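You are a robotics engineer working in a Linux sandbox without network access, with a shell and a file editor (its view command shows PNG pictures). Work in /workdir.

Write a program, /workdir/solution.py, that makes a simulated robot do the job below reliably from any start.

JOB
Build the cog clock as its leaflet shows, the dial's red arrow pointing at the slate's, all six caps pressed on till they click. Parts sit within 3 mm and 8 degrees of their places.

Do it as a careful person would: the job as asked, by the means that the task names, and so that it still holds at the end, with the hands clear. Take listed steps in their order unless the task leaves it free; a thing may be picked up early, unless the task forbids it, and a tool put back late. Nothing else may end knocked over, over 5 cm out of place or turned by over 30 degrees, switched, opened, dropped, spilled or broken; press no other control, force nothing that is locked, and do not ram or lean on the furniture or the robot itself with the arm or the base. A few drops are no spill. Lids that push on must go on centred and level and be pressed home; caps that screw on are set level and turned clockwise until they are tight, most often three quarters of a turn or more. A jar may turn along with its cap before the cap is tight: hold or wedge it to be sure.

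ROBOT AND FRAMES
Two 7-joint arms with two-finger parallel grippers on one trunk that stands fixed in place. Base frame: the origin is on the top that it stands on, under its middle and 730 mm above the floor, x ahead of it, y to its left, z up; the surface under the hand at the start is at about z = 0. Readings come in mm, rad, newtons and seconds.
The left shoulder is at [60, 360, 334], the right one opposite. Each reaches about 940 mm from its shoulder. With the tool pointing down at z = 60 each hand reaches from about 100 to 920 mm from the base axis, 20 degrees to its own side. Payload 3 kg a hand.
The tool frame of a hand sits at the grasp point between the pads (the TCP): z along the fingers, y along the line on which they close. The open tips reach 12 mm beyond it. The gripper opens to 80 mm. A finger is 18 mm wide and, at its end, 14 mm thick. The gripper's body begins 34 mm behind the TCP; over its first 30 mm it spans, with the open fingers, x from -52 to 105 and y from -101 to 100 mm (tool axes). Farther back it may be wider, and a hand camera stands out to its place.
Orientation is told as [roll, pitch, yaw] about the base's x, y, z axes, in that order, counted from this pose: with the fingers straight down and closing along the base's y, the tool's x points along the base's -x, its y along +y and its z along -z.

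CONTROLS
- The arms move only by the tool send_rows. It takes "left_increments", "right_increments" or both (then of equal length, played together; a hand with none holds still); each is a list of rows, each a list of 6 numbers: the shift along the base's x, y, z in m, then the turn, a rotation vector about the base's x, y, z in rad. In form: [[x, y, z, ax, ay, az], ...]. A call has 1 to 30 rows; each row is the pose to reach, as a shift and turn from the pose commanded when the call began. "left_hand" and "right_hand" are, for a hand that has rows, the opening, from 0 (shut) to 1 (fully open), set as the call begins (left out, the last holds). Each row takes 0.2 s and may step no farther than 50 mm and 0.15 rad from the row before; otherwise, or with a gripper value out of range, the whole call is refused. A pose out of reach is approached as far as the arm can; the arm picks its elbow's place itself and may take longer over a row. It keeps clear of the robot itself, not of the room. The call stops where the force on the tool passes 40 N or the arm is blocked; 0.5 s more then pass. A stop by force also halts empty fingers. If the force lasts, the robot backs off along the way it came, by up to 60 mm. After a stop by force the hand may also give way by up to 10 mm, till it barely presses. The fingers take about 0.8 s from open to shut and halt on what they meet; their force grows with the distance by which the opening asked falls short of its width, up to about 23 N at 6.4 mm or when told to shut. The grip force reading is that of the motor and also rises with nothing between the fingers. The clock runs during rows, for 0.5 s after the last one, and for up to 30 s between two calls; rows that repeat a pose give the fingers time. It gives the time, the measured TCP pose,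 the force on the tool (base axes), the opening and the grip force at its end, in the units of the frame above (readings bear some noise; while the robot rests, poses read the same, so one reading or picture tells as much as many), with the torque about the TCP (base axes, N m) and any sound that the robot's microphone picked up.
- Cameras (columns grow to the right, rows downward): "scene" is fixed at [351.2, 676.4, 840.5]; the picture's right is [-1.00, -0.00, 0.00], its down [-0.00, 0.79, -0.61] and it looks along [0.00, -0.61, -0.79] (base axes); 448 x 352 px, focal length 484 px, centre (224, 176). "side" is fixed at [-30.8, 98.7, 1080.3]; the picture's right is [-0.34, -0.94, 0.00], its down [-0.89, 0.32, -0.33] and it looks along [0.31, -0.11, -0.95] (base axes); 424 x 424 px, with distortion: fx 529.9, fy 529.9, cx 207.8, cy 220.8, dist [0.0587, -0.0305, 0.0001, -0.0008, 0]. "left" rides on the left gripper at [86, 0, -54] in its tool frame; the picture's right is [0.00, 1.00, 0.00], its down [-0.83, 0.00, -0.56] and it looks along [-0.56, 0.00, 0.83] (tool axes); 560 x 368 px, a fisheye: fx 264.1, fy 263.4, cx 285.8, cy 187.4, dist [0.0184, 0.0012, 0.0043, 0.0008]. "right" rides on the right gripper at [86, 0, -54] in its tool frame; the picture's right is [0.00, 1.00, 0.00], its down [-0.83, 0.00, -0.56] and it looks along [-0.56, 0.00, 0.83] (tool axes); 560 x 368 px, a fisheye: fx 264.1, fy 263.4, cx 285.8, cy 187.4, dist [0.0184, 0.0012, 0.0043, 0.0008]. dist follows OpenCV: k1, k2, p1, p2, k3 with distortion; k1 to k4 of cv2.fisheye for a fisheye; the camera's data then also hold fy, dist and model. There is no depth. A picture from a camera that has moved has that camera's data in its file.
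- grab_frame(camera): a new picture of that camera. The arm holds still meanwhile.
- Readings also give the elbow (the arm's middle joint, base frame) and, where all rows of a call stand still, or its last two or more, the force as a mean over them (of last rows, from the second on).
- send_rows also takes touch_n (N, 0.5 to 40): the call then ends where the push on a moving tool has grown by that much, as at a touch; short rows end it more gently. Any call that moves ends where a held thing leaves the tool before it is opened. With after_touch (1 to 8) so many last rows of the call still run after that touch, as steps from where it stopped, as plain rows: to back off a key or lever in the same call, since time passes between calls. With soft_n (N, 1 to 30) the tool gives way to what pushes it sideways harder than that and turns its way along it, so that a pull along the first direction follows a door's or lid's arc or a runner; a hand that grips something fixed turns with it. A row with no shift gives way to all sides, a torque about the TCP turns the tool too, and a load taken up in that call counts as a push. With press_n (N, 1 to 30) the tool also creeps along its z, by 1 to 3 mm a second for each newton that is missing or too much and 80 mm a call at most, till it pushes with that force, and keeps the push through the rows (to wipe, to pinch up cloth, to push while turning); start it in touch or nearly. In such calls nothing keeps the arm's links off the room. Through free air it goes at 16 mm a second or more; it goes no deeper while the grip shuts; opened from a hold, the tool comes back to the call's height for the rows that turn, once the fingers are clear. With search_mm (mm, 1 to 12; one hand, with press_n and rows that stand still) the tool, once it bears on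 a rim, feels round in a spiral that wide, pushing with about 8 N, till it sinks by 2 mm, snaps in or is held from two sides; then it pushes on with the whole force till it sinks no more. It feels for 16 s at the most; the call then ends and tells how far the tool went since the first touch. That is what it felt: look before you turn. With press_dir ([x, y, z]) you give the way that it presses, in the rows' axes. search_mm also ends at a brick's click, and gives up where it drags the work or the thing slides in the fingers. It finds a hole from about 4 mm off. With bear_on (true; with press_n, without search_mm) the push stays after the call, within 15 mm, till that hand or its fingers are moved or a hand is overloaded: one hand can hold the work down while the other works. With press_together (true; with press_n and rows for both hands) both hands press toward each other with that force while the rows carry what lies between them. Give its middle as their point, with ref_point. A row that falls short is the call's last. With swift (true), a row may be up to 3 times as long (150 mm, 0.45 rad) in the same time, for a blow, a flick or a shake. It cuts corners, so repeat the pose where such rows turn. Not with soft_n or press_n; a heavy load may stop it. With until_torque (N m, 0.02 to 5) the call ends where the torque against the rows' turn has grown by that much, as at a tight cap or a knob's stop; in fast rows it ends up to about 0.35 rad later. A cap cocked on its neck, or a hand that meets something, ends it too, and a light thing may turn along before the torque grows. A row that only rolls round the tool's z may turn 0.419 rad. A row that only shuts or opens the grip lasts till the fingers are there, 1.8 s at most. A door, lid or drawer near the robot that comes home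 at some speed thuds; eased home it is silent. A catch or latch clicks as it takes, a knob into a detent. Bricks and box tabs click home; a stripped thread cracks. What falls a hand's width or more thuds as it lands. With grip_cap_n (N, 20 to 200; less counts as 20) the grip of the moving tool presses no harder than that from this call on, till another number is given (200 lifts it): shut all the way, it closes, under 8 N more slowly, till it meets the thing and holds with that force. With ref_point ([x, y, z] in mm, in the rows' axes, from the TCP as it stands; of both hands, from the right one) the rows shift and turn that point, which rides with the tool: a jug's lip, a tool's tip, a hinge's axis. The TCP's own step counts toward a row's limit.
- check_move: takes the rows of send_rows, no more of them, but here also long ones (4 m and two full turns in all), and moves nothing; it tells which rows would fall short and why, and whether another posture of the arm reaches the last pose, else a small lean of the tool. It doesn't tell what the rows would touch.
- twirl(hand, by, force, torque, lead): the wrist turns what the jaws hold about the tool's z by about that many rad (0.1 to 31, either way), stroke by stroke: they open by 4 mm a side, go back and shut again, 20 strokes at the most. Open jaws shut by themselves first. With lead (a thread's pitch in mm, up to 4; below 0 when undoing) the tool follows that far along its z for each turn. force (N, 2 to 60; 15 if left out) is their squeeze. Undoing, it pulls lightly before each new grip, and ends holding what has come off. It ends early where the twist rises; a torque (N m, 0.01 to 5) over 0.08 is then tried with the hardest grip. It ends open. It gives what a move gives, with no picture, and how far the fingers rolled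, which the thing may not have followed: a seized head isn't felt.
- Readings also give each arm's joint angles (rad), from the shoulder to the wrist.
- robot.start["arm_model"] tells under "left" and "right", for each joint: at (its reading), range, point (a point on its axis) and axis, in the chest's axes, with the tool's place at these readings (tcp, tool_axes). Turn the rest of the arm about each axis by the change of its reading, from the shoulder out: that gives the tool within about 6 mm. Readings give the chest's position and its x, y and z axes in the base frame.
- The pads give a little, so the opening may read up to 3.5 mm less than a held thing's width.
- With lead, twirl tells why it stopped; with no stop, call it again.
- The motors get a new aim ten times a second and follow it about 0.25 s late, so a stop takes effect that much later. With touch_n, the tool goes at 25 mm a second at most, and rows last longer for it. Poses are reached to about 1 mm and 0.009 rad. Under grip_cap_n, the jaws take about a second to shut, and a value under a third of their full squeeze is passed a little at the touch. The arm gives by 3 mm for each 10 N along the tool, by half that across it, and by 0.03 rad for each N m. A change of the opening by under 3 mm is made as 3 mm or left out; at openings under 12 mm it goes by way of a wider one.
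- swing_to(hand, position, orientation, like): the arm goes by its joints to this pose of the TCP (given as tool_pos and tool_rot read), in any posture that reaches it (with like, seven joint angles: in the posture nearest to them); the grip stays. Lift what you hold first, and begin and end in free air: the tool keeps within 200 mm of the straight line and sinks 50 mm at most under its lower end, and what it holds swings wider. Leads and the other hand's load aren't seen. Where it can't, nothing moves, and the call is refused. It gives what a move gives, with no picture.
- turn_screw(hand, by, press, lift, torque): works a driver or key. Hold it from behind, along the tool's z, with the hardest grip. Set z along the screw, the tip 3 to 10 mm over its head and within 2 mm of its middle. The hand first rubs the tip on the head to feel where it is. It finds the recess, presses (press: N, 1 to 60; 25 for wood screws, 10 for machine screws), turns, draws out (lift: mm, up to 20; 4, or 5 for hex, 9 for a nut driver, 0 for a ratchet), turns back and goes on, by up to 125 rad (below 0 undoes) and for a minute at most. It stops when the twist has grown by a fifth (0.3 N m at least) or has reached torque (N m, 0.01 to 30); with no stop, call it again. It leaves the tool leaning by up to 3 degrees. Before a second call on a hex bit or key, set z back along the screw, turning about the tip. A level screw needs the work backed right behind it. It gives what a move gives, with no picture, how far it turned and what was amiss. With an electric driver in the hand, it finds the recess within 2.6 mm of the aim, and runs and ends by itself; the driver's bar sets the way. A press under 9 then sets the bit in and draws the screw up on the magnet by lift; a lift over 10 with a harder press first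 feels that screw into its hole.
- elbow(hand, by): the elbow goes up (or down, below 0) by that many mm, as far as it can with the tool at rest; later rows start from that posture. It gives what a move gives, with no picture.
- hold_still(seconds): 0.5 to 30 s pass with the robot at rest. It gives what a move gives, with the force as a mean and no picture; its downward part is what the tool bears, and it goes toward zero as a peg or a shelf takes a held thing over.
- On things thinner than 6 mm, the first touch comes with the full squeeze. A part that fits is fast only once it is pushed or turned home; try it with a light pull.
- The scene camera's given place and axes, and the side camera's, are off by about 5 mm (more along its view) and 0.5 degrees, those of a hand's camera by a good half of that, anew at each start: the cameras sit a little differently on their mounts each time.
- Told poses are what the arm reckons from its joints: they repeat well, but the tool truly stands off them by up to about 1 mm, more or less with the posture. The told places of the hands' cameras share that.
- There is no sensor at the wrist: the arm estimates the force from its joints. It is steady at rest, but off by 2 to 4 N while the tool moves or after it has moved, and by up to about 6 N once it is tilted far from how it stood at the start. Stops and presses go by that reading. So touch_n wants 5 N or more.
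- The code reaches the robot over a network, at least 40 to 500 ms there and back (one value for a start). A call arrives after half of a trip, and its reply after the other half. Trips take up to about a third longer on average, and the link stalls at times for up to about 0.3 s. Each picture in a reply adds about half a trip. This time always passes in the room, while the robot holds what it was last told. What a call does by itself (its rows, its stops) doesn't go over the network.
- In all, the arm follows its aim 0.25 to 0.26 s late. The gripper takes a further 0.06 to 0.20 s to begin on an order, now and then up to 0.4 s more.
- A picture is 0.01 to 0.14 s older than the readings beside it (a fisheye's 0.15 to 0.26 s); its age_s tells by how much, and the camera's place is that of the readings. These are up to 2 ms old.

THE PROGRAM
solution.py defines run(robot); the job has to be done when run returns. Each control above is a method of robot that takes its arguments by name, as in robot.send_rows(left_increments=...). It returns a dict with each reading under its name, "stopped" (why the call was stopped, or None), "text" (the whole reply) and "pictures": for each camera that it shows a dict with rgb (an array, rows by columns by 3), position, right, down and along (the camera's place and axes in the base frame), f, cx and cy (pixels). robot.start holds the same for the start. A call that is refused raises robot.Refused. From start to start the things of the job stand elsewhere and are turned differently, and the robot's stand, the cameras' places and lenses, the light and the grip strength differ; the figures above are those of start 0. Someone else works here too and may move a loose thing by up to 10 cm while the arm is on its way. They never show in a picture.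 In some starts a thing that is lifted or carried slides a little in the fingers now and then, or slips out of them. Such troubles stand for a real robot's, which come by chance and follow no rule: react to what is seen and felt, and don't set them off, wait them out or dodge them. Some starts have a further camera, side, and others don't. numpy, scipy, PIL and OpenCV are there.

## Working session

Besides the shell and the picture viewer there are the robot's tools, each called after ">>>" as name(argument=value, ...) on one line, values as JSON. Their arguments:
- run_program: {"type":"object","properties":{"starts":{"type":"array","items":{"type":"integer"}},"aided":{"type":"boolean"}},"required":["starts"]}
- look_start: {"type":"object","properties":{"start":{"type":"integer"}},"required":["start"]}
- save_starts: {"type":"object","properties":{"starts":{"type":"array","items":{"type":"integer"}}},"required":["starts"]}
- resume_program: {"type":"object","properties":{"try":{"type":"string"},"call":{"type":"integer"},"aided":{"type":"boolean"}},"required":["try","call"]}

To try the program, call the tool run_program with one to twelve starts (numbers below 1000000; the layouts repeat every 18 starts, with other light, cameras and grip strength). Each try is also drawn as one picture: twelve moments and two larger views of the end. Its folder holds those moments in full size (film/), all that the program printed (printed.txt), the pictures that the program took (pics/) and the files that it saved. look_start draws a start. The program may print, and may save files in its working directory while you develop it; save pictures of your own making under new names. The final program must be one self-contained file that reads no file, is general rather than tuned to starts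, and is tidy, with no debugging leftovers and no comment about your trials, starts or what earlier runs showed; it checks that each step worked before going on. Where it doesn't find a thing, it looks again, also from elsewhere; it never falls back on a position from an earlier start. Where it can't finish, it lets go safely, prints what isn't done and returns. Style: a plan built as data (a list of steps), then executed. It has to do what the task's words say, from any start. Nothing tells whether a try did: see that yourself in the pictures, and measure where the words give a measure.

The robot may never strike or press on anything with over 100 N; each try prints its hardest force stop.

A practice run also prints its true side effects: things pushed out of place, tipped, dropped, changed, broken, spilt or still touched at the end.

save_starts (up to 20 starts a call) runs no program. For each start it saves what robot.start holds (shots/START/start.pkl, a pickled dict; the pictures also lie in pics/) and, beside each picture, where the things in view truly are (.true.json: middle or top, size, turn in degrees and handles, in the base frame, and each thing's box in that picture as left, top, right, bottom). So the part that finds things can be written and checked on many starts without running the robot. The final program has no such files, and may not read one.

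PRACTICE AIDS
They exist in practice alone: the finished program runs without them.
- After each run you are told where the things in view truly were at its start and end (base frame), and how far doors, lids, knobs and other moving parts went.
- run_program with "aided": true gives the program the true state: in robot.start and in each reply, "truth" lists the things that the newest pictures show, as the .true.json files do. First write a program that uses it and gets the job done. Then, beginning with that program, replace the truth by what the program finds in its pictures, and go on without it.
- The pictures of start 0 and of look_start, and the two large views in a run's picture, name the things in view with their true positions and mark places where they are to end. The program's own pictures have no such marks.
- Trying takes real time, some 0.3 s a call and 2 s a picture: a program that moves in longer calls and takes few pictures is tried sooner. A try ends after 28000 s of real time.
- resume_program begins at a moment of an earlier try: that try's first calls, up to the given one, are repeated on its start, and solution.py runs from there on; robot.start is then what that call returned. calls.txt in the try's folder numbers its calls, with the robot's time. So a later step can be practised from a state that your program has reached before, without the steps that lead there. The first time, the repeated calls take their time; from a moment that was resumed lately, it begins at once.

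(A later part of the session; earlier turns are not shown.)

>>> run_program(starts=[704,727,750,769,790,809,813,836,857,869,896,900])

```text
start 704: the program ran to its end; ended at 1460 s after 1109 calls; force stops 0; side effects: none; picture: runs/052_start704/film.png
truly, at the start (base frame, mm): slate plaque middle [391.0, -102.0, 52.0], turned 8.0 degrees; big brass wheel middle [514.0, 198.0, 18.0], turned -81.0 degrees; copper wheel middle [342.0, 214.0, 18.0], turned 164.0 degrees; short spacer middle [191.0, 145.0, 17.0], turned 132.0 degrees; big steel wheel middle [533.0, -403.0, 15.0], turned 64.0 degrees; teal wheel middle [486.0, -297.0, 18.0], turned 24.0 degrees; short spacer middle [272.0, 113.0, 17.0], turned -87.0 degrees; small brass wheel middle [381.0, 44.0, 18.0], turned -141.0 degrees; middle spacer middle [179.0, 218.0, 12.0], turned 153.0 degrees; tall spacer middle [282.0, 197.0, 27.0], turned 52.0 degrees; clock dial middle [328.0, -430.0, 18.0], turned -70.0 degrees; hour hand middle [199.0, -207.0, 17.0], turned 150.0 degrees; minute hand middle [223.0, -440.0, 17.0], turned 73.0 degrees; pearl cap middle [119.0, 34.0, 6.0], turned -37.0 degrees; pearl cap middle [151.0, -135.0, 6.0], turned -144.0 degrees; pearl cap middle [79.0, 59.0, 6.0], turned 95.0 degrees
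truly, at the end (base frame, mm): slate plaque middle [390.0, -99.0, 52.0], turned 8.0 degrees; big brass wheel middle [322.0, -79.0, 30.0], turned 128.0 degrees; copper wheel middle [318.0, -134.0, 40.0], turned -136.0 degrees; short spacer middle [465.0, -71.0, 29.0], turned 164.0 degrees; big steel wheel middle [457.0, -124.0, 30.0], turned -136.0 degrees; teal wheel middle [465.0, -71.0, 40.0], turned 8.0 degrees; short spacer middle [318.0, -134.0, 29.0], turned -138.0 degrees; small brass wheel middle [432.0, -41.0, 50.0], turned -109.0 degrees; middle spacer middle [432.0, -41.0, 34.0], turned 179.0 degrees; tall spacer middle [390.0, -100.0, 39.0], turned 47.0 degrees; clock dial middle [390.0, -100.0, 60.0], turned 13.0 degrees; hour hand middle [380.0, -95.0, 71.0], turned 66.0 degrees; minute hand middle [403.0, -89.0, 80.0], turned -52.0 degrees; pearl cap middle [432.0, -41.0, 62.0], turned -43.0 degrees; pearl cap middle [318.0, -134.0, 52.0], turned -147.0 degrees; pearl cap middle [390.0, -99.0, 91.0], turned 90.0 degrees
short spacer: the short spacer has jammed or tipped on its pin
The clock is built.

start 727: the program ran to its end; ended at 1803 s after 1287 calls; force stops 0; side effects: none; picture: runs/052_start727/film.png
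truly, at the start (base frame, mm): slate plaque middle [357.0, -22.0, 52.0], turned -91.0 degrees; big brass wheel middle [447.0, 287.0, 18.0], turned -91.0 degrees; copper wheel middle [454.0, 201.0, 18.0], turned 1.0 degrees; short spacer middle [197.0, 111.0, 17.0], turned -155.0 degrees; big steel wheel middle [543.0, -353.0, 6.0], turned -142.0 degrees; teal wheel middle [406.0, -221.0, 18.0], turned -54.0 degrees; short spacer middle [246.0, 114.0, 17.0], turned 174.0 degrees; small brass wheel middle [354.0, 196.0, 18.0], turned 172.0 degrees; middle spacer middle [271.0, 232.0, 22.0], turned 128.0 degrees; tall spacer middle [324.0, 373.0, 8.0], turned -12.0 degrees; clock dial middle [322.0, -314.0, 18.0], turned -91.0 degrees; hour hand middle [239.0, -312.0, 17.0], turned 123.0 degrees; minute hand middle [237.0, 23.0, 17.0], turned 136.0 degrees; pearl cap middle [160.0, 255.0, 6.0], turned 13.0 degrees; pearl cap middle [183.0, -157.0, 18.0], turned 57.0 degrees; pearl cap middle [217.0, 214.0, 18.0], turned 84.0 degrees
truly, at the end (base frame, mm): slate plaque middle [358.0, -24.0, 52.0], turned -91.0 degrees; big brass wheel middle [389.0, 39.0, 30.0], turned -91.0 degrees; copper wheel middle [335.0, 52.0, 40.0], turned -90.0 degrees; short spacer middle [374.0, -102.0, 29.0], turned -170.0 degrees; big steel wheel middle [323.0, -86.0, 30.0], turned -163.0 degrees; teal wheel middle [374.0, -102.0, 40.0], turned 1.0 degrees; short spacer middle [335.0, 52.0, 29.0], turned 116.0 degrees; small brass wheel middle [409.0, -75.0, 50.0], turned 150.0 degrees; middle spacer middle [409.0, -75.0, 34.0], turned -69.0 degrees; tall spacer middle [358.0, -24.0, 39.0], turned 61.0 degrees; clock dial middle [358.0, -24.0, 60.0], turned -91.0 degrees; hour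 hand middle [364.0, -15.0, 71.0], turned -34.0 degrees; minute hand middle [366.0, -39.0, 80.0], turned -151.0 degrees; pearl cap middle [374.0, -102.0, 52.0], turned 83.0 degrees; pearl cap middle [323.0, -85.0, 42.0], turned 84.0 degrees; pearl cap middle [335.0, 53.0, 52.0], turned 98.0 degrees
middle spacer: the middle spacer slipped out of the fingers
middle spacer: the middle spacer slipped out of the fingers
copper wheel: the copper wheel slipped out of the fingers
copper wheel: the copper wheel slipped out of the fingers
The clock is built.

start 750: the program ran to its end; ended at 1355 s after 993 calls; force stops 0; side effects: none; picture: runs/052_start750/film.png
truly, at the start (base frame, mm): slate plaque middle [365.0, -100.0, 52.0], turned -90.0 degrees; big brass wheel middle [530.0, 214.0, 16.0], turned -177.0 degrees; copper wheel middle [397.0, 77.0, 18.0], turned -25.0 degrees; short spacer middle [310.0, 48.0, 17.0], turned 55.0 degrees; big steel wheel middle [551.0, -424.0, 12.0], turned -35.0 degrees; teal wheel middle [483.0, -282.0, 18.0], turned -28.0 degrees; short spacer middle [255.0, 260.0, 17.0], turned -174.0 degrees; small brass wheel middle [374.0, 153.0, 18.0], turned 94.0 degrees; middle spacer middle [263.0, 196.0, 22.0], turned -103.0 degrees; tall spacer middle [303.0, 153.0, 27.0], turned -158.0 degrees; clock dial middle [322.0, -368.0, 18.0], turned -162.0 degrees; hour hand middle [213.0, -65.0, 17.0], turned 23.0 degrees; minute hand middle [242.0, -121.0, 17.0], turned -40.0 degrees; pearl cap middle [106.0, 35.0, 6.0], turned 135.0 degrees; pearl cap middle [202.0, -191.0, 18.0], turned -88.0 degrees; pearl cap middle [251.0, 107.0, 18.0], turned 84.0 degrees
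truly, at the end (base frame, mm): slate plaque middle [363.0, -102.0, 52.0], turned -90.0 degrees; big brass wheel middle [393.0, -39.0, 30.0], turned 149.0 degrees; copper wheel middle [339.0, -26.0, 40.0], turned -18.0 degrees; short spacer middle [339.0, -27.0, 29.0], turned 90.0 degrees; big steel wheel middle [328.0, -165.0, 30.0], turned 125.0 degrees; teal wheel middle [379.0, -181.0, 40.0], turned -91.0 degrees; short spacer middle [379.0, -181.0, 29.0], turned 155.0 degrees; small brass wheel middle [414.0, -152.0, 50.0], turned 148.0 degrees; middle spacer middle [415.0, -153.0, 34.0], turned -102.0 degrees; tall spacer middle [363.0, -103.0, 39.0], turned -156.0 degrees; clock dial middle [363.0, -103.0, 60.0], turned -90.0 degrees; hour hand middle [368.0, -93.0, 71.0], turned -33.0 degrees; minute hand middle [371.0, -117.0, 80.0], turned -150.0 degrees; pearl cap middle [393.0, -39.0, 42.0], turned 133.0 degrees; pearl cap middle [415.0, -153.0, 62.0], turned -89.0 degrees; pearl cap middle [329.0, -164.0, 42.0], turned 24.0 degrees
The clock is built.

start 769: the program ran to its end; ended at 1475 s after 1101 calls; force stops 0; side effects: none; picture: runs/052_start769/film.png
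truly, at the start (base frame, mm): slate plaque middle [371.0, -111.0, 52.0], turned -159.0 degrees; big brass wheel middle [510.0, 204.0, 18.0], turned 94.0 degrees; copper wheel middle [365.0, 195.0, 18.0], turned -172.0 degrees; short spacer middle [200.0, 214.0, 17.0], turned 169.0 degrees; big steel wheel middle [442.0, -364.0, 18.0], turned 86.0 degrees; teal wheel middle [409.0, -279.0, 18.0], turned 177.0 degrees; short spacer middle [99.0, 61.0, 5.0], turned 6.0 degrees; small brass wheel middle [423.0, 59.0, 18.0], turned -57.0 degrees; middle spacer middle [163.0, 96.0, 10.0], turned -59.0 degrees; tall spacer middle [257.0, 304.0, 8.0], turned -4.0 degrees; clock dial middle [335.0, -392.0, 18.0], turned -90.0 degrees; hour hand middle [146.0, -427.0, 5.0], turned 83.0 degrees; minute hand middle [263.0, -500.0, 5.0], turned 146.0 degrees; pearl cap middle [181.0, 34.0, 6.0], turned 72.0 degrees; pearl cap middle [156.0, -177.0, 6.0], turned -134.0 degrees; pearl cap middle [239.0, 175.0, 18.0], turned 159.0 degrees
truly, at the end (base frame, mm): slate plaque middle [373.0, -113.0, 52.0], turned -159.0 degrees; big brass wheel middle [444.0, -118.0, 30.0], turned 141.0 degrees; copper wheel middle [435.0, -63.0, 40.0], turned -159.0 degrees; short spacer middle [307.0, -157.0, 29.0], turned -79.0 degrees; big steel wheel middle [303.0, -104.0, 30.0], turned 129.0 degrees; teal wheel middle [307.0, -157.0, 40.0], turned -160.0 degrees; short spacer middle [436.0, -63.0, 29.0], turned 44.0 degrees; small brass wheel middle [346.0, -180.0, 50.0], turned -38.0 degrees; middle spacer middle [345.0, -179.0, 34.0], turned -72.0 degrees; tall spacer middle [373.0, -113.0, 39.0], turned 35.0 degrees; clock dial middle [374.0, -113.0, 60.0], turned -160.0 degrees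; hour hand middle [384.0, -115.0, 71.0], turned -101.0 degrees; minute hand middle [363.0, -126.0, 80.0], turned 140.0 degrees; pearl cap middle [373.0, -113.0, 91.0], turned 72.0 degrees; pearl cap middle [444.0, -118.0, 42.0], turned 100.0 degrees; pearl cap middle [307.0, -157.0, 52.0], turned 148.0 degrees
big brass wheel: the big brass wheel does not sit right
The clock is built.

start 790: the program ran to its end; ended at 810 s after 602 calls; force stops 0; side effects: none; picture: runs/052_start790/film.png
truly, at the start (base frame, mm): slate plaque middle [365.0, 0.0, 52.0], turned -90.0 degrees; big brass wheel middle [525.0, 315.0, 17.0], turned 86.0 degrees; copper wheel middle [397.0, 298.0, 18.0], turned -34.0 degrees; short spacer middle [306.0, 165.0, 17.0], turned -23.0 degrees; big steel wheel middle [475.0, -289.0, 18.0], turned -5.0 degrees; teal wheel middle [437.0, -179.0, 18.0], turned 147.0 degrees; short spacer middle [152.0, 198.0, 5.0], turned -173.0 degrees; small brass wheel middle [333.0, 223.0, 18.0], turned -90.0 degrees; middle spacer middle [141.0, 233.0, 10.0], turned 43.0 degrees; tall spacer middle [176.0, 337.0, 15.0], turned 57.0 degrees; clock dial middle [328.0, -332.0, 18.0], turned 129.0 degrees; hour hand middle [118.0, -21.0, 5.0], turned 128.0 degrees; minute hand middle [99.0, -118.0, 5.0], turned 168.0 degrees; pearl cap middle [203.0, 186.0, 18.0], turned -170.0 degrees; pearl cap middle [173.0, -138.0, 6.0], turned 169.0 degrees; pearl cap middle [237.0, 220.0, 18.0], turned -90.0 degrees
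truly, at the end (base frame, mm): slate plaque middle [365.0, -1.0, 52.0], turned -90.0 degrees; big brass wheel middle [394.0, 63.0, 30.0], turned 30.0 degrees; copper wheel middle [340.0, 75.0, 40.0], turned -91.0 degrees; short spacer middle [341.0, 75.0, 29.0], turned -22.0 degrees; big steel wheel middle [331.0, -64.0, 30.0], turned -162.0 degrees; teal wheel middle [382.0, -79.0, 40.0], turned 92.0 degrees; short spacer middle [382.0, -79.0, 29.0], turned -174.0 degrees; small brass wheel middle [417.0, -51.0, 50.0], turned -91.0 degrees; middle spacer middle [417.0, -51.0, 34.0], turned 42.0 degrees; tall spacer middle [365.0, -1.0, 39.0], turned 71.0 degrees; clock dial middle [328.0, -332.0, 18.0], turned 129.0 degrees; hour hand middle [118.0, -21.0, 5.0], turned 128.0 degrees; minute hand middle [99.0, -118.0, 5.0], turned 168.0 degrees; pearl cap middle [203.0, 186.0, 18.0], turned -170.0 degrees; pearl cap middle [331.0, -63.0, 44.0], turned -179.0 degrees; pearl cap middle [237.0, 220.0, 18.0], turned -90.0 degrees
Stopping: the cap on the lower right pin does not click.
Not done: the cap on the lower right pin.
Not done: the cap on the upper left pin.
Not done: the cap on the left pin.
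Not done: the cap on the right pin.
Not done: the cap on the upper right pin.
Not done: the dial on the centre pin.
Not done: the hour hand on the centre pin.
Not done: the minute hand on the centre pin.
Not done: the cap on the centre pin.

start 809: the program ran to its end; ended at 1884 s after 1195 calls; force stops 0; side effects: none; picture: runs/052_start809/film.png
truly, at the start (base frame, mm): slate plaque middle [315.0, -50.0, 52.0], turned -90.0 degrees; big brass wheel middle [421.0, 239.0, 18.0], turned 24.0 degrees; copper wheel middle [446.0, 145.0, 18.0], turned -97.0 degrees; short spacer middle [178.0, 112.0, 17.0], turned 108.0 degrees; big steel wheel middle [403.0, -393.0, 18.0], turned -11.0 degrees; teal wheel middle [427.0, -215.0, 18.0], turned 65.0 degrees; short spacer middle [148.0, 243.0, 17.0], turned 157.0 degrees; small brass wheel middle [309.0, 158.0, 18.0], turned 157.0 degrees; middle spacer middle [248.0, 120.0, 22.0], turned -56.0 degrees; tall spacer middle [96.0, 257.0, 15.0], turned -123.0 degrees; clock dial middle [285.0, -342.0, 18.0], turned -90.0 degrees; hour hand middle [173.0, -379.0, 17.0], turned 37.0 degrees; minute hand middle [153.0, -52.0, 17.0], turned 122.0 degrees; pearl cap middle [96.0, 77.0, 6.0], turned 122.0 degrees; pearl cap middle [120.0, -222.0, 6.0], turned -175.0 degrees; pearl cap middle [149.0, 190.0, 18.0], turned -31.0 degrees
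truly, at the end (base frame, mm): slate plaque middle [318.0, -49.0, 52.0], turned -90.0 degrees; big brass wheel middle [348.0, 16.0, 30.0], turned 31.0 degrees; copper wheel middle [294.0, 28.0, 40.0], turned -162.0 degrees; short spacer middle [336.0, -126.0, 29.0], turned 96.0 degrees; big steel wheel middle [284.0, -110.0, 30.0], turned -90.0 degrees; teal wheel middle [335.0, -126.0, 40.0], turned 180.0 degrees; short spacer middle [293.0, 27.0, 29.0], turned 133.0 degrees; small brass wheel middle [370.0, -98.0, 50.0], turned 150.0 degrees; middle spacer middle [370.0, -98.0, 34.0], turned -55.0 degrees; tall spacer middle [318.0, -48.0, 39.0], turned -128.0 degrees; clock dial middle [318.0, -48.0, 60.0], turned -90.0 degrees; hour hand middle [324.0, -40.0, 71.0], turned -34.0 degrees; minute hand middle [327.0, -63.0, 80.0], turned -149.0 degrees; pearl cap middle [294.0, 27.0, 52.0], turned 139.0 degrees; pearl cap middle [348.0, 15.0, 42.0], turned 148.0 degrees; pearl cap middle [284.0, -111.0, 42.0], turned -63.0 degrees
cap: the fingers met something on their way to the cap
cap: the fingers met something on their way to the cap
cap: the fingers did not close squarely on the cap
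The clock is built.

start 813: the program ran to its end; ended at 1357 s after 1034 calls; force stops 0; side effects: none; picture: runs/052_start813/film.png
truly, at the start (base frame, mm): slate plaque middle [365.0, 0.0, 52.0], turned -90.0 degrees; big brass wheel middle [515.0, 280.0, 18.0], turned 162.0 degrees; copper wheel middle [362.0, 295.0, 18.0], turned -66.0 degrees; short spacer middle [218.0, 334.0, 17.0], turned 16.0 degrees; big steel wheel middle [511.0, -363.0, 18.0], turned -135.0 degrees; teal wheel middle [385.0, -180.0, 18.0], turned 108.0 degrees; short spacer middle [131.0, 146.0, 5.0], turned 149.0 degrees; small brass wheel middle [389.0, 175.0, 18.0], turned 67.0 degrees; middle spacer middle [305.0, 397.0, 10.0], turned 113.0 degrees; tall spacer middle [177.0, 349.0, 15.0], turned -161.0 degrees; clock dial middle [327.0, -335.0, 18.0], turned -95.0 degrees; hour hand middle [230.0, -52.0, 17.0], turned 41.0 degrees; minute hand middle [110.0, -151.0, 5.0], turned -53.0 degrees; pearl cap middle [237.0, 165.0, 18.0], turned -90.0 degrees; pearl cap middle [209.0, -200.0, 18.0], turned 5.0 degrees; pearl cap middle [253.0, 202.0, 18.0], turned 15.0 degrees
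truly, at the end (base frame, mm): slate plaque middle [364.0, -3.0, 52.0], turned -90.0 degrees; big brass wheel middle [395.0, 60.0, 30.0], turned -152.0 degrees; copper wheel middle [340.0, 73.0, 40.0], turned -91.0 degrees; short spacer middle [380.0, -82.0, 29.0], turned -33.0 degrees; big steel wheel middle [329.0, -65.0, 30.0], turned -162.0 degrees; teal wheel middle [380.0, -81.0, 40.0], turned 179.0 degrees; short spacer middle [340.0, 73.0, 29.0], turned -106.0 degrees; small brass wheel middle [415.0, -54.0, 50.0], turned 28.0 degrees; middle spacer middle [416.0, -54.0, 34.0], turned 116.0 degrees; tall spacer middle [364.0, -3.0, 39.0], turned -169.0 degrees; clock dial middle [364.0, -3.0, 60.0], turned -90.0 degrees; hour hand middle [369.0, 5.0, 71.0], turned -33.0 degrees; minute hand middle [372.0, -18.0, 80.0], turned -150.0 degrees; pearl cap middle [394.0, 61.0, 42.0], turned -47.0 degrees; pearl cap middle [329.0, -65.0, 42.0], turned 5.0 degrees; pearl cap middle [340.0, 73.0, 52.0], turned 11.0 degrees
The clock is built.

start 836: the program ran to its end; ended at 1883 s after 1082 calls; force stops 0; side effects: none; picture: runs/052_start836/film.png
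truly, at the start (base frame, mm): slate plaque middle [371.0, 19.0, 52.0], turned -88.0 degrees; big brass wheel middle [423.0, 360.0, 18.0], turned 165.0 degrees; copper wheel middle [380.0, 231.0, 18.0], turned -61.0 degrees; short spacer middle [165.0, 447.0, 5.0], turned 161.0 degrees; big steel wheel middle [385.0, -294.0, 18.0], turned 96.0 degrees; teal wheel middle [499.0, -206.0, 6.0], turned 81.0 degrees; short spacer middle [159.0, 272.0, 17.0], turned -40.0 degrees; small brass wheel middle [302.0, 254.0, 18.0], turned -106.0 degrees; middle spacer middle [161.0, 173.0, 22.0], turned -87.0 degrees; tall spacer middle [91.0, 203.0, 15.0], turned -8.0 degrees; clock dial middle [285.0, -242.0, 18.0], turned -90.0 degrees; hour hand middle [33.0, -218.0, 5.0], turned 47.0 degrees; minute hand middle [181.0, 72.0, 17.0], turned 127.0 degrees; pearl cap middle [37.0, 198.0, 6.0], turned 49.0 degrees; pearl cap middle [173.0, -56.0, 18.0], turned 117.0 degrees; pearl cap middle [201.0, -118.0, 18.0], turned -92.0 degrees
truly, at the end (base frame, mm): slate plaque middle [370.0, 17.0, 52.0], turned -88.0 degrees; big brass wheel middle [397.0, 81.0, 30.0], turned 152.0 degrees; copper wheel middle [343.0, 92.0, 40.0], turned -90.0 degrees; short spacer middle [389.0, -61.0, 29.0], turned 109.0 degrees; big steel wheel middle [338.0, -46.0, 30.0], turned -16.0 degrees; teal wheel middle [389.0, -60.0, 40.0], turned 92.0 degrees; short spacer middle [343.0, 92.0, 29.0], turned -112.0 degrees; small brass wheel middle [423.0, -31.0, 50.0], turned 152.0 degrees; middle spacer middle [423.0, -32.0, 34.0], turned -74.0 degrees; tall spacer middle [369.0, 17.0, 39.0], turned -9.0 degrees; clock dial middle [369.0, 17.0, 60.0], turned -88.0 degrees; hour hand middle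 [374.0, 26.0, 71.0], turned -28.0 degrees; minute hand middle [378.0, 3.0, 80.0], turned -148.0 degrees; pearl cap middle [389.0, -60.0, 52.0], turned 30.0 degrees; pearl cap middle [398.0, 82.0, 42.0], turned 115.0 degrees; pearl cap middle [370.0, 17.0, 91.0], turned 123.0 degrees
The clock is built.

start 857: the program ran to its end; ended at 1730 s after 1241 calls; force stops 0; side effects: none; picture: runs/052_start857/film.png
truly, at the start (base frame, mm): slate plaque middle [365.0, 0.0, 52.0], turned -90.0 degrees; big brass wheel middle [445.0, 283.0, 18.0], turned 20.0 degrees; copper wheel middle [411.0, 187.0, 18.0], turned 106.0 degrees; short spacer middle [193.0, 174.0, 17.0], turned 23.0 degrees; big steel wheel middle [463.0, -350.0, 18.0], turned 78.0 degrees; teal wheel middle [462.0, -227.0, 18.0], turned -34.0 degrees; short spacer middle [228.0, 403.0, 5.0], turned 171.0 degrees; small brass wheel middle [492.0, 64.0, 18.0], turned -74.0 degrees; middle spacer middle [204.0, 283.0, 22.0], turned 118.0 degrees; tall spacer middle [215.0, 219.0, 27.0], turned 173.0 degrees; clock dial middle [335.0, -292.0, 18.0], turned -90.0 degrees; hour hand middle [203.0, -316.0, 17.0], turned -130.0 degrees; minute hand middle [205.0, -53.0, 17.0], turned -67.0 degrees; pearl cap middle [220.0, 125.0, 18.0], turned 61.0 degrees; pearl cap middle [181.0, -173.0, 6.0], turned 175.0 degrees; pearl cap middle [263.0, 193.0, 18.0], turned 103.0 degrees
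truly, at the end (base frame, mm): slate plaque middle [363.0, -4.0, 52.0], turned -90.0 degrees; big brass wheel middle [394.0, 59.0, 30.0], turned 30.0 degrees; copper wheel middle [339.0, 72.0, 40.0], turned 54.0 degrees; short spacer middle [339.0, 72.0, 29.0], turned 5.0 degrees; big steel wheel middle [329.0, -66.0, 30.0], turned -18.0 degrees; teal wheel middle [380.0, -82.0, 40.0], turned -1.0 degrees; short spacer middle [380.0, -82.0, 29.0], turned 146.0 degrees; small brass wheel middle [415.0, -54.0, 50.0], turned -90.0 degrees; middle spacer middle [415.0, -55.0, 34.0], turned 112.0 degrees; tall spacer middle [364.0, -4.0, 39.0], turned 171.0 degrees; clock dial middle [363.0, -4.0, 60.0], turned -90.0 degrees; hour hand middle [369.0, 5.0, 71.0], turned -32.0 degrees; minute hand middle [371.0, -19.0, 80.0], turned -150.0 degrees; pearl cap middle [329.0, -66.0, 42.0], turned 61.0 degrees; pearl cap middle [363.0, -4.0, 91.0], turned 178.0 degrees; pearl cap middle [339.0, 72.0, 52.0], turned 89.0 degrees
big steel wheel: the big steel wheel slipped out of the fingers
big brass wheel: the big brass wheel slipped out of the fingers
copper wheel: the copper wheel slipped out of the fingers
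cap: the cap slipped out of the fingers
The clock is built.

start 869: the program ran to its end; ended at 1599 s after 1141 calls; force stops 0; side effects: none; picture: runs/052_start869/film.png
truly, at the start (base frame, mm): slate plaque middle [344.0, -32.0, 52.0], turned 19.0 degrees; big brass wheel middle [426.0, 274.0, 18.0], turned 164.0 degrees; copper wheel middle [454.0, 159.0, 18.0], turned -91.0 degrees; short spacer middle [260.0, 113.0, 17.0], turned 157.0 degrees; big steel wheel middle [510.0, -339.0, 17.0], turned 80.0 degrees; teal wheel middle [343.0, -238.0, 18.0], turned 146.0 degrees; short spacer middle [281.0, 306.0, 17.0], turned -166.0 degrees; small brass wheel middle [377.0, 181.0, 18.0], turned 141.0 degrees; middle spacer middle [241.0, 342.0, 10.0], turned -160.0 degrees; tall spacer middle [149.0, 239.0, 15.0], turned 11.0 degrees; clock dial middle [293.0, -366.0, 18.0], turned -169.0 degrees; hour hand middle [138.0, -25.0, 5.0], turned -89.0 degrees; minute hand middle [137.0, 34.0, 5.0], turned 117.0 degrees; pearl cap middle [249.0, 149.0, 18.0], turned 130.0 degrees; pearl cap middle [181.0, -181.0, 18.0], turned -90.0 degrees; pearl cap middle [216.0, 196.0, 18.0], turned 137.0 degrees
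truly, at the end (base frame, mm): slate plaque middle [344.0, -30.0, 52.0], turned 19.0 degrees; big brass wheel middle [274.0, -22.0, 30.0], turned -161.0 degrees; copper wheel middle [279.0, -77.0, 40.0], turned -125.0 degrees; short spacer middle [280.0, -77.0, 29.0], turned 86.0 degrees; big steel wheel middle [414.0, -42.0, 30.0], turned -125.0 degrees; teal wheel middle [412.0, 12.0, 40.0], turned -161.0 degrees; short spacer middle [412.0, 12.0, 29.0], turned -113.0 degrees; small brass wheel middle [374.0, 36.0, 50.0], turned 138.0 degrees; middle spacer middle [374.0, 36.0, 34.0], turned -141.0 degrees; tall spacer middle [344.0, -30.0, 39.0], turned 29.0 degrees; clock dial middle [344.0, -30.0, 60.0], turned 20.0 degrees; hour hand middle [333.0, -27.0, 71.0], turned 76.0 degrees; minute hand middle [354.0, -16.0, 80.0], turned -40.0 degrees; pearl cap middle [414.0, -42.0, 42.0], turned 130.0 degrees; pearl cap middle [280.0, -77.0, 52.0], turned -88.0 degrees; pearl cap middle [274.0, -22.0, 42.0], turned 144.0 degrees
big steel wheel: the big steel wheel has jammed or tipped on its pin
middle spacer: the middle spacer has jammed or tipped on its pin
The clock is built.

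start 896: the program ran to its end; ended at 1364 s after 1136 calls; force stops 1, the hardest at 40 N; side effects: none; picture: runs/052_start896/film.png
truly, at the start (base frame, mm): slate plaque middle [365.0, -50.0, 52.0], turned -90.0 degrees; big brass wheel middle [329.0, 142.0, 18.0], turned 49.0 degrees; copper wheel middle [475.0, 158.0, 18.0], turned 64.0 degrees; short spacer middle [251.0, 189.0, 17.0], turned -179.0 degrees; big steel wheel middle [489.0, -385.0, 18.0], turned 74.0 degrees; teal wheel middle [433.0, -224.0, 18.0], turned 37.0 degrees; short spacer middle [177.0, 210.0, 8.0], turned -88.0 degrees; small brass wheel middle [499.0, -15.0, 18.0], turned 72.0 degrees; middle spacer middle [282.0, 330.0, 10.0], turned -108.0 degrees; tall spacer middle [164.0, 300.0, 8.0], turned 88.0 degrees; clock dial middle [335.0, -342.0, 18.0], turned -90.0 degrees; hour hand middle [187.0, -69.0, 16.0], turned -89.0 degrees; minute hand middle [326.0, -467.0, 5.0], turned 172.0 degrees; pearl cap middle [226.0, 61.0, 18.0], turned 10.0 degrees; pearl cap middle [204.0, -168.0, 18.0], turned 23.0 degrees; pearl cap middle [227.0, 132.0, 18.0], turned -58.0 degrees
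truly, at the end (base frame, mm): slate plaque middle [365.0, -49.0, 52.0], turned -90.0 degrees; big brass wheel middle [394.0, 15.0, 30.0], turned 90.0 degrees; copper wheel middle [475.0, 158.0, 18.0], turned 64.0 degrees; short spacer middle [341.0, 27.0, 29.0], turned 47.0 degrees; big steel wheel middle [331.0, -111.0, 30.0], turned -18.0 degrees; teal wheel middle [436.0, -222.0, 18.0], turned 43.0 degrees; short spacer middle [45.0, 250.0, 8.0], turned 180.0 degrees; small brass wheel middle [499.0, -15.0, 18.0], turned 72.0 degrees; middle spacer middle [417.0, -99.0, 34.0], turned -100.0 degrees; tall spacer middle [365.0, -49.0, 39.0], turned 1.0 degrees; clock dial middle [335.0, -342.0, 18.0], turned -90.0 degrees; hour hand middle [187.0, -69.0, 16.0], turned -89.0 degrees; minute hand middle [326.0, -467.0, 5.0], turned 172.0 degrees; pearl cap middle [226.0, 61.0, 18.0], turned 10.0 degrees; pearl cap middle [204.0, -168.0, 18.0], turned 23.0 degrees; pearl cap middle [227.0, 132.0, 18.0], turned -58.0 degrees
big steel wheel: the big steel wheel slipped out of the fingers
big steel wheel: the big steel wheel does not show where it was
big steel wheel: the right arm was stopped on its way
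big steel wheel: the big steel wheel slipped out of the fingers
tall spacer: the fingers met something on their way to the tall spacer
tall spacer: the fingers met something on their way to the tall spacer
tall spacer: the fingers met something on their way to the tall spacer
tall spacer: the fingers met something on their way to the tall spacer
middle spacer: the middle spacer has jammed or tipped on its pin
middle spacer: the middle spacer slipped out of the fingers
short spacer: the fingers did not close squarely on the short spacer
Stopping: no hand can get at the short spacer.
Not done: the short spacer on the right pin.
Not done: the teal wheel on the right pin.
Not done: the copper wheel on the left pin.
Not done: the small brass wheel on the upper right pin.
Not done: the cap on the lower right pin.
Not done: the cap on the upper left pin.
Not done: the cap on the left pin.
Not done: the cap on the right pin.
Not done: the cap on the upper right pin.
Not done: the dial on the centre pin.
Not done: the hour hand on the centre pin.
Not done: the minute hand on the centre pin.
Not done: the cap on the centre pin.

start 900: the program ran to its end; ended at 1862 s after 1256 calls; force stops 0; side effects: none; picture: runs/052_start900/film.png
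truly, at the start (base frame, mm): slate plaque middle [361.0, 34.0, 52.0], turned -4.0 degrees; big brass wheel middle [384.0, 304.0, 18.0], turned 28.0 degrees; copper wheel middle [486.0, 318.0, 18.0], turned 174.0 degrees; short spacer middle [205.0, 263.0, 17.0], turned -36.0 degrees; big steel wheel middle [543.0, -335.0, 13.0], turned -148.0 degrees; teal wheel middle [423.0, -290.0, 18.0], turned 10.0 degrees; short spacer middle [212.0, 296.0, 17.0], turned 179.0 degrees; small brass wheel middle [505.0, 210.0, 18.0], turned -4.0 degrees; middle spacer middle [271.0, 327.0, 22.0], turned -117.0 degrees; tall spacer middle [155.0, 176.0, 15.0], turned -78.0 degrees; clock dial middle [335.0, -292.0, 18.0], turned -90.0 degrees; hour hand middle [284.0, -117.0, 17.0], turned -49.0 degrees; minute hand middle [185.0, -56.0, 5.0], turned 90.0 degrees; pearl cap middle [195.0, 126.0, 18.0], turned -55.0 degrees; pearl cap middle [197.0, -199.0, 18.0], turned -54.0 degrees; pearl cap middle [217.0, 198.0, 18.0], turned 56.0 degrees
truly, at the end (base frame, mm): slate plaque middle [364.0, 35.0, 52.0], turned -4.0 degrees; big brass wheel middle [303.0, 70.0, 30.0], turned 117.0 degrees; copper wheel middle [287.0, 17.0, 40.0], turned 141.0 degrees; short spacer middle [287.0, 17.0, 29.0], turned 66.0 degrees; big steel wheel middle [424.0, -3.0, 30.0], turned -76.0 degrees; teal wheel middle [443.0, 47.0, 40.0], turned -3.0 degrees; short spacer middle [444.0, 47.0, 29.0], turned 174.0 degrees; small brass wheel middle [418.0, 84.0, 50.0], turned -123.0 degrees; middle spacer middle [418.0, 84.0, 34.0], turned -123.0 degrees; tall spacer middle [364.0, 36.0, 39.0], turned -125.0 degrees; clock dial middle [364.0, 36.0, 60.0], turned -2.0 degrees; hour hand middle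 [356.0, 41.0, 71.0], turned 54.0 degrees; minute hand middle [380.0, 43.0, 80.0], turned -64.0 degrees; pearl cap middle [424.0, -3.0, 42.0], turned -59.0 degrees; pearl cap middle [364.0, 35.0, 91.0], turned -59.0 degrees; pearl cap middle [303.0, 70.0, 42.0], turned 98.0 degrees
tall spacer: the tall spacer does not show where it was
The clock is built.
```

```bash
cd /workdir; ls runs/052_start790 | head; ls runs/052_start790/pics | tail -8; tail -62 runs/052_start790/calls.txt | cut -c1-260
```

```text
calls.txt
film
film.png
pics
printed.txt
solution.py
592_right.json
592_right.png
600_right.json
600_right.png
609_right.json
609_right.png
619_right.json
619_right.png
541 711.2 s send_rows
542 711.3 s grab_frame
543 712.2 s check_move
544 713.5 s send_rows
545 715.7 s swing_to
546 715.8 s check_move
547 717.3 s send_rows
548 718.3 s send_rows
549 719.9 s send_rows
550 719.9 s grab_frame
551 721.0 s send_rows
552 723.3 s send_rows
553 724.9 s send_rows
554 726.3 s send_rows
555 726.5 s check_move
556 727.4 s send_rows
557 729.2 s send_rows
558 730.2 s send_rows
559 730.2 s grab_frame
560 731.4 s send_rows
561 732.4 s send_rows
562 733.3 s send_rows
563 736.9 s send_rows
564 738.7 s send_rows
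565 740.4 s send_rows
566 741.8 s send_rows
567 743.2 s send_rows
568 743.2 s grab_frame
569 743.5 s check_move
570 744.6 s send_rows
571 746.2 s send_rows
572 747.3 s send_rows
573 749.9 s send_rows
574 752.5 s send_rows
575 755.0 s send_rows
576 757.6 s send_rows
577 760.2 s send_rows
578 762.7 s send_rows
579 764.1 s send_rows
580 770.7 s send_rows
581 772.1 s send_rows
582 773.5 s send_rows
583 773.6 s check_move
584 775.0 s send_rows
585 776.5 s send_rows
586 777.7 s send_rows
587 780.3 s send_rows
588 782.9 s send_rows
589 785.4 s send_rows
590 788.0 s send_rows
591 790.6 s send_rows
592 793.1 s send_rows
593 794.5 s send_rows
594 801.1 s send_rows
595 802.5 s send_rows
596 804.0 s send_rows
597 805.2 s send_rows
598 805.3 s check_move
599 806.9 s send_rows
600 808.2 s swing_to
601 808.3 s check_move
602 810.0 s swing_to
```

View /workdir/runs/052_start790/film.png

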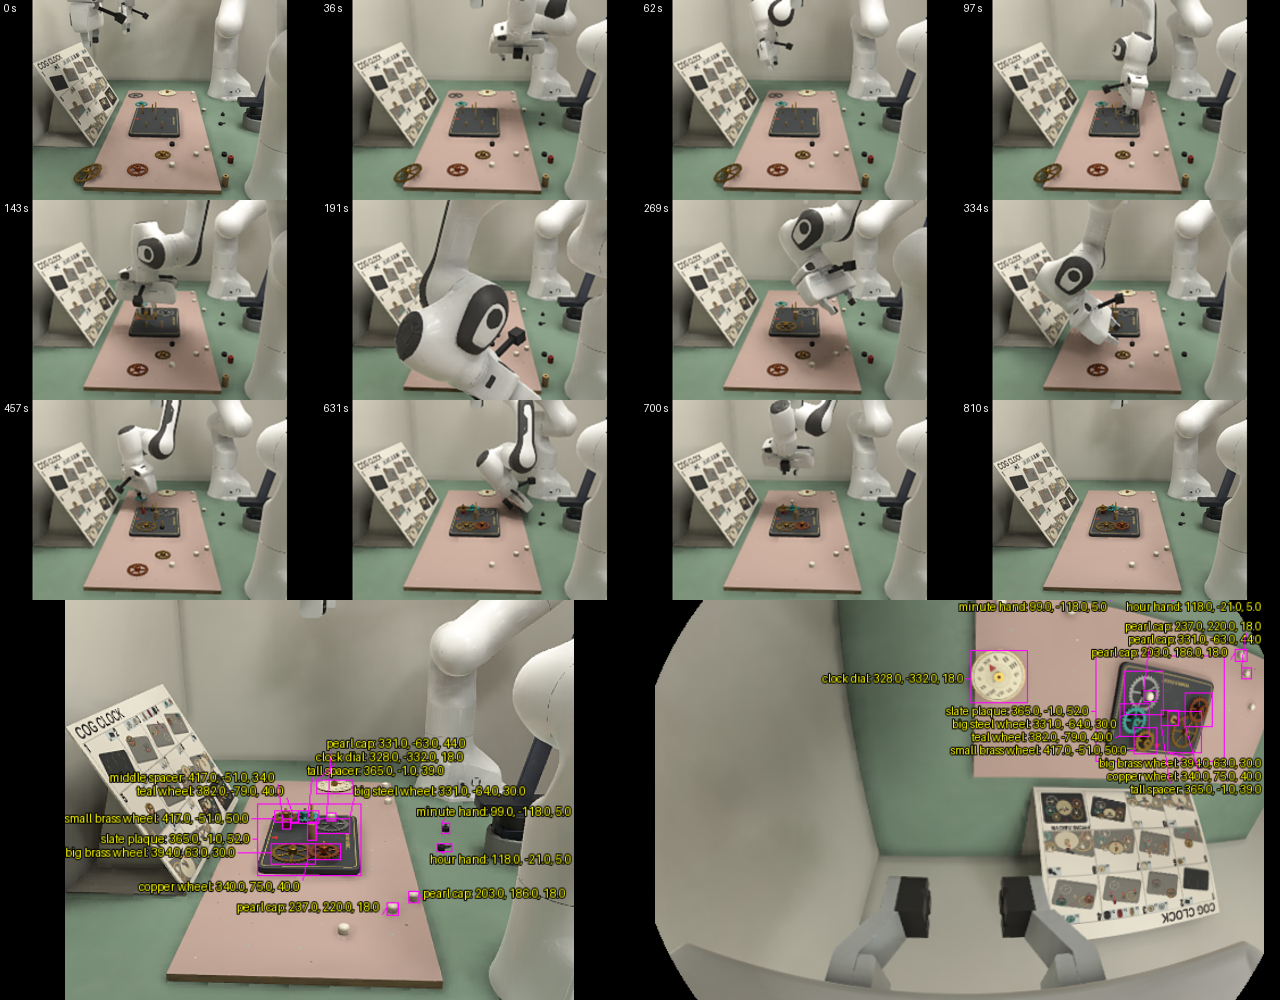

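```bash
cd /workdir && cp solution.py /tmp/final_052.py && cat > solution.py <<'EOF'
import numpy as np
def run(robot):
    s=robot.start
    print(s['right_tool_pos'],s['right_tool_rot'],s['right_contact_force'],s['right_gripper_width'],s['right_joint angles'])
    def show(tag,r):
        print(tag,r['right_tool_pos'],'F',r['right_contact_force'],'T',r['right_torque'],r['stopped'],[l for l in r['text'].split('\n') if 'heard' in l])
    for f in range(10,31,4):
        r=robot.send_rows(right_increments=[[0]*6]*10,press_n=f,press_dir=[0,0,-1]); show(f,r)
    print(r['text'])
    robot.grab_frame(camera='right')
    for i in range(8):
        r=robot.send_rows(right_increments=[[0,0,-0.0007,0,0,0]]*3); show('step',r)
        if r['stopped'] or 'heard' in r['text']: break
    r=robot.send_rows(right_increments=[[0,0,0.01*k,0,0,0] for k in (1,2,3)],right_hand=0.4); show('up',r)
    robot.grab_frame(camera='right')
EOF
```

```text
(no output)
```

>>> resume_program(try="052_start790", call=572)

```text
start 790: the program ran to its end; ended at 768 s after 12 calls; force stops 0; side effects: none; picture: runs/053_start790/film.png
truly, at the start (base frame, mm): slate plaque middle [365.0, 0.0, 52.0], turned -90.0 degrees; big brass wheel middle [525.0, 315.0, 17.0], turned 86.0 degrees; copper wheel middle [397.0, 298.0, 18.0], turned -34.0 degrees; short spacer middle [306.0, 165.0, 17.0], turned -23.0 degrees; big steel wheel middle [475.0, -289.0, 18.0], turned -5.0 degrees; teal wheel middle [437.0, -179.0, 18.0], turned 147.0 degrees; short spacer middle [152.0, 198.0, 5.0], turned -173.0 degrees; small brass wheel middle [333.0, 223.0, 18.0], turned -90.0 degrees; middle spacer middle [141.0, 233.0, 10.0], turned 43.0 degrees; tall spacer middle [176.0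, 337.0, 15.0], turned 57.0 degrees; clock dial middle [328.0, -332.0, 18.0], turned 129.0 degrees; hour hand middle [118.0, -21.0, 5.0], turned 128.0 degrees; minute hand middle [99.0, -118.0, 5.0], turned 168.0 degrees; pearl cap middle [203.0, 186.0, 18.0], turned -170.0 degrees; pearl cap middle [173.0, -138.0, 6.0], turned 169.0 degrees; pearl cap middle [237.0, 220.0, 18.0], turned -90.0 degrees
truly, at the end (base frame, mm): slate plaque middle [365.0, -1.0, 52.0], turned -90.0 degrees; big brass wheel middle [394.0, 63.0, 30.0], turned 30.0 degrees; copper wheel middle [340.0, 75.0, 40.0], turned -91.0 degrees; short spacer middle [340.0, 74.0, 29.0], turned -22.0 degrees; big steel wheel middle [331.0, -64.0, 30.0], turned -162.0 degrees; teal wheel middle [382.0, -80.0, 40.0], turned 92.0 degrees; short spacer middle [382.0, -79.0, 29.0], turned -174.0 degrees; small brass wheel middle [417.0, -52.0, 50.0], turned -91.0 degrees; middle spacer middle [416.0, -51.0, 34.0], turned 42.0 degrees; tall spacer middle [365.0, -1.0, 39.0], turned 71.0 degrees; clock dial middle [328.0, -332.0, 18.0], turned 129.0 degrees; hour hand middle [118.0, -21.0, 5.0], turned 128.0 degrees; minute hand middle [99.0, -118.0, 5.0], turned 168.0 degrees; pearl cap middle [203.0, 186.0, 18.0], turned -170.0 degrees; pearl cap middle [331.0, -63.0, 42.0], turned 180.0 degrees; pearl cap middle [237.0, 220.0, 18.0], turned -90.0 degrees
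[332.4, -64.4, 65.7] [0.002, 0.174, 0.524] [-1.1, -0.4, -0.8] 0.0 [0.625, 0.23, 0.178, 2.597, 0.017, 0.485, 0.262]
10 [332.9, -63.6, 61.6] F [-1.5, -3.2, 10.8] T [0.05, 0.06, 0.17] None []
14 [333.4, -63.3, 61.0] F [-3.0, -2.5, 16.2] T [0.01, 0.15, 0.17] None []
18 [333.5, -63.3, 61.0] F [-3.2, -2.7, 16.5] T [0.02, 0.14, 0.18] None []
22 [333.6, -63.2, 60.9] F [-4.6, -3.9, 21.7] T [0.0, 0.17, 0.18] None []
26 [333.6, -63.1, 60.8] F [-6.2, -5.6, 27.9] T [-0.01, 0.22, 0.18] None []
30 [333.7, -63.0, 60.8] F [-7.0, -6.4, 31.0] T [-0.02, 0.22, 0.18] None []
time: 762.7
left_tool_pos: [339.9, 389.8, 430.2]
left_tool_rot: [0.0, 0.002, -0.002]
left_contact_force: [-0.4, -0.3, 0.8]
left_mean force: [-0.46, -0.29, 0.8]
left_torque: [0.18, -0.04, 0.05]
left_gripper_width: 79.9
left_grasp_force: 0.2
left_joint angles: [-0.099, -0.901, -0.005, 2.576, -0.003, 1.47, -0.103]
left_elbow: [-136.0, 341.1, 595.0]
right_tool_pos: [333.7, -63.0, 60.8]
right_tool_rot: [0.003, 0.173, 0.526]
right_contact_force: [-7.0, -6.4, 31.0]
right_mean force: [-6.77, -6.08, 29.9]
right_torque: [-0.02, 0.22, 0.18]
right_gripper_width: 0.0
right_grasp_force: 17.3
right_joint angles: [0.623, 0.25, 0.178, 2.592, 0.014, 0.471, 0.262]
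right_elbow: [178.9, -257.0, 619.9]
right joints allow a turn about the tool's z of: [2.618, -4.712]
chest position: [-0.1, -0.1, 333.8]
chest axes: [[1.0, 0.0, 0.0004], [0.0, 1.0, -0.0001], [-0.0004, 0.0001, 1.0]]
step [333.7, -63.0, 60.8] F [-6.9, -6.4, 30.9] T [-0.01, 0.22, 0.18] None []
step [333.8, -63.0, 60.8] F [-7.8, -7.0, 33.9] T [-0.04, 0.23, 0.18] None []
step [333.5, -63.3, 60.2] F [-6.9, -8.3, 36.0] T [-0.02, 0.19, 0.18] None ['heard: snap']
up [332.0, -64.4, 77.2] F [-1.1, 1.0, -2.9] T [-0.22, 0.02, 0.16] None []
```

```bash
cd /workdir && cat > solution.py <<'EOF'
import numpy as np
def run(robot):
    s=robot.start
    rest=np.array(s['right_contact_force'])
    def show(tag,r):
        print(tag,r['right_tool_pos'],'F',r['right_contact_force'],'T',r['right_torque'],r['stopped'],[l for l in r['text'].split('\n') if 'heard' in l])
    F=rest
    for f in range(10,31,4):
        d=(F-rest)*0.2/1000
        r=robot.send_rows(right_increments=[[d[0],d[1],0,0,0,0]]*10,press_n=f,press_dir=[0,0,-1]); show(f,r)
        F=np.array(r['right_contact_force'])
        if 'heard' in r['text']: return
    for i in range(8):
        d=(F-rest)*0.2/1000
        r=robot.send_rows(right_increments=[[d[0],d[1],-0.0007,0,0,0]]*5); show('step',r)
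        F=np.array(r['right_contact_force'])
        if r['stopped'] or 'heard' in r['text']: break
EOF
```

```text
(no output)
```

>>> resume_program(try="052_start790", call=572)

```text
start 790: the program ran to its end; ended at 763 s after 6 calls; force stops 0; side effects: clock cap1 is still touched; picture: runs/054_start790/film.png
truly, at the start (base frame, mm): slate plaque middle [365.0, 0.0, 52.0], turned -90.0 degrees; big brass wheel middle [525.0, 315.0, 17.0], turned 86.0 degrees; copper wheel middle [397.0, 298.0, 18.0], turned -34.0 degrees; short spacer middle [306.0, 165.0, 17.0], turned -23.0 degrees; big steel wheel middle [475.0, -289.0, 18.0], turned -5.0 degrees; teal wheel middle [437.0, -179.0, 18.0], turned 147.0 degrees; short spacer middle [152.0, 198.0, 5.0], turned -173.0 degrees; small brass wheel middle [333.0, 223.0, 18.0], turned -90.0 degrees; middle spacer middle [141.0, 233.0, 10.0], turned 43.0 degrees; tall spacer middle [176.0, 337.0, 15.0], turned 57.0 degrees; clock dial middle [328.0, -332.0, 18.0], turned 129.0 degrees; hour hand middle [118.0, -21.0, 5.0], turned 128.0 degrees; minute hand middle [99.0, -118.0, 5.0], turned 168.0 degrees; pearl cap middle [203.0, 186.0, 18.0], turned -170.0 degrees; pearl cap middle [173.0, -138.0, 6.0], turned 169.0 degrees; pearl cap middle [237.0, 220.0, 18.0], turned -90.0 degrees
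truly, at the end (base frame, mm): slate plaque middle [364.0, -2.0, 52.0], turned -90.0 degrees; big brass wheel middle [394.0, 62.0, 30.0], turned 30.0 degrees; copper wheel middle [340.0, 74.0, 40.0], turned -91.0 degrees; short spacer middle [340.0, 74.0, 29.0], turned -22.0 degrees; big steel wheel middle [330.0, -64.0, 30.0], turned -162.0 degrees; teal wheel middle [381.0, -80.0, 40.0], turned 92.0 degrees; short spacer middle [382.0, -80.0, 29.0], turned -174.0 degrees; small brass wheel middle [416.0, -52.0, 50.0], turned -91.0 degrees; middle spacer middle [416.0, -52.0, 34.0], turned 42.0 degrees; tall spacer middle [364.0, -2.0, 39.0], turned 71.0 degrees; clock dial middle [328.0, -332.0, 18.0], turned 129.0 degrees; hour hand middle [118.0, -21.0, 5.0], turned 128.0 degrees; minute hand middle [99.0, -118.0, 5.0], turned 168.0 degrees; pearl cap middle [203.0, 186.0, 18.0], turned -170.0 degrees; pearl cap middle [331.0, -63.0, 42.0], turned 180.0 degrees; pearl cap middle [237.0, 220.0, 18.0], turned -90.0 degrees
10 [332.9, -63.6, 61.6] F [-1.5, -3.2, 10.8] T [0.05, 0.06, 0.17] None []
14 [333.4, -63.4, 61.0] F [-2.4, -1.5, 13.6] T [0.05, 0.09, 0.18] None []
18 [333.3, -63.5, 60.9] F [-1.8, -0.8, 18.4] T [0.11, 0.05, 0.17] None []
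22 [333.2, -63.2, 60.9] F [-2.6, -3.4, 22.0] T [0.09, 0.08, 0.18] None []
26 [333.4, -63.5, 60.8] F [-3.9, -2.9, 27.4] T [0.11, 0.12, 0.18] None []
30 [333.0, -64.0, 60.4] F [-4.5, -3.2, 29.8] T [0.08, 0.15, 0.18] None ['heard: snap']
```

```bash
cd /workdir && grep -n -i "cap" dev/src/25_catalogue.py | head; grep -n "def finger_boxes" -A8 dev/src/*.py; grep -n "def tool_rot" -A5 dev/src/*.py; grep -n "def looking" -A5 dev/src/*.py; cat > /tmp/press_t.py <<'EOF'
import numpy as np
from scipy.spatial.transform import Rotation as R
LEVEL,EDGE,CANCEL=@@
def run(robot):
    s=robot.start
    def show(tag,r):
        print(tag,r['right_tool_pos'],'F',r['right_contact_force'],r['stopped'] or '',[l for l in r['text'].split('\n') if 'heard' in l] or '')
    rot=R.from_euler('xyz',s['right_tool_rot']).as_matrix()@np.diag([-1,1,-1.])
    pos=np.array(s['right_tool_pos']); tip=pos+12*rot[:,2]
    w=np.cross(rot[:,2],[0,0,-1.]); w=w/np.linalg.norm(w)*np.arcsin(np.linalg.norm(w))*LEVEL
    new=R.from_rotvec(w).as_matrix()@rot
    low=-np.sign(new[2,0])*EDGE*new[:,0]
    d=(tip-low-12*new[:,2]-pos)/1000
    r=robot.send_rows(right_increments=[[*(d*k),*(w*k)] for k in (0.33,0.67,1,1)]); show('set',r); print(r['right_tool_rot'],r['right_joint angles'])
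    F=rest=np.array(r['right_contact_force'])
    for f in range(12,31,2):
        d=(F-rest)*0.2/1000*CANCEL
        r=robot.send_rows(right_increments=[[d[0],d[1],0,0,0,0]]*10,press_n=f,press_dir=[0,0,-1]); show(f,r)
        F=np.array(r['right_contact_force'])
        if 'heard' in r['text']: return
    for i in range(8):
        d=(F-rest)*0.2/1000*CANCEL
        r=robot.send_rows(right_increments=[[d[0],d[1],-0.0005,0,0,0]]*5); show('step',r)
        F=np.array(r['right_contact_force'])
        if r['stopped'] or 'heard' in r['text']: break
EOF
sed 's/@@/1,0,0/' /tmp/press_t.py > solution.py
```

```text
99:def cap():
101:    return Kind("cap", "cap", PEARL, shape.paint(circle(BORE, 12), 0, -Z), drum(8, 0, 12), 12, 8, 0, 6)
114:    wheel("copper wheel", COPPER, 55, 5), wheel("small brass wheel", BRASS, 45, 3), dial(), cap(),
dev/src/30_vision.py:13:def finger_boxes(opening):
dev/src/30_vision.py-14-    pieces = [([-9, 0, -6], [9, 14, 12]), ([-9, 5, -14], [9, 21, -6]),
dev/src/30_vision.py-15-              ([-10, 9, -22], [10, 26, -14]), ([-10.5, 3, -34], [10.5, 26.5, -22])]
dev/src/30_vision.py-16-    return [box for low, high in pieces for box in mirrored_boxes(low, high, opening)]
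dev/src/30_vision.py-17-
dev/src/30_vision.py-18-
dev/src/30_vision.py-19-BODY_BOXES = [(np.array(low), np.array(high)) for low, high in [
dev/src/30_vision.py-20-    ([-19, -101, -46], [19, 101, -34]), ([-32, -104, -105], [32, 104, -46]), ([-52, -23, -88], [-28, 23, -45]),
dev/src/30_vision.py-21-    ([20, -15, -105], [105, 15, -61]), ([78, -15, -82], [97, 15, -50]), ([-46, -46, -210], [46, 46, -105])]]
dev/src/10_geometry.py:65:def tool_rot(yaw, pitch=0.0):
dev/src/10_geometry.py-66-    """The tool pointing down, pitched so that its camera rises, and turned about the vertical."""
dev/src/10_geometry.py-67-    return turn(Z, yaw) @ turn(Y, pitch) @ TOOL_DOWN
dev/src/10_geometry.py-68-
dev/src/10_geometry.py-69-
dev/src/10_geometry.py-70-def circle(radius, sides=24):
dev/src/10_geometry.py:121:def looking(point, rot, at):
dev/src/10_geometry.py-122-    """The pose, turned so, that has the point at the given place in its own frame."""
dev/src/10_geometry.py-123-    return Pose(point - rot @ at, rot)
dev/src/10_geometry.py-124-
dev/src/10_geometry.py-125-
```

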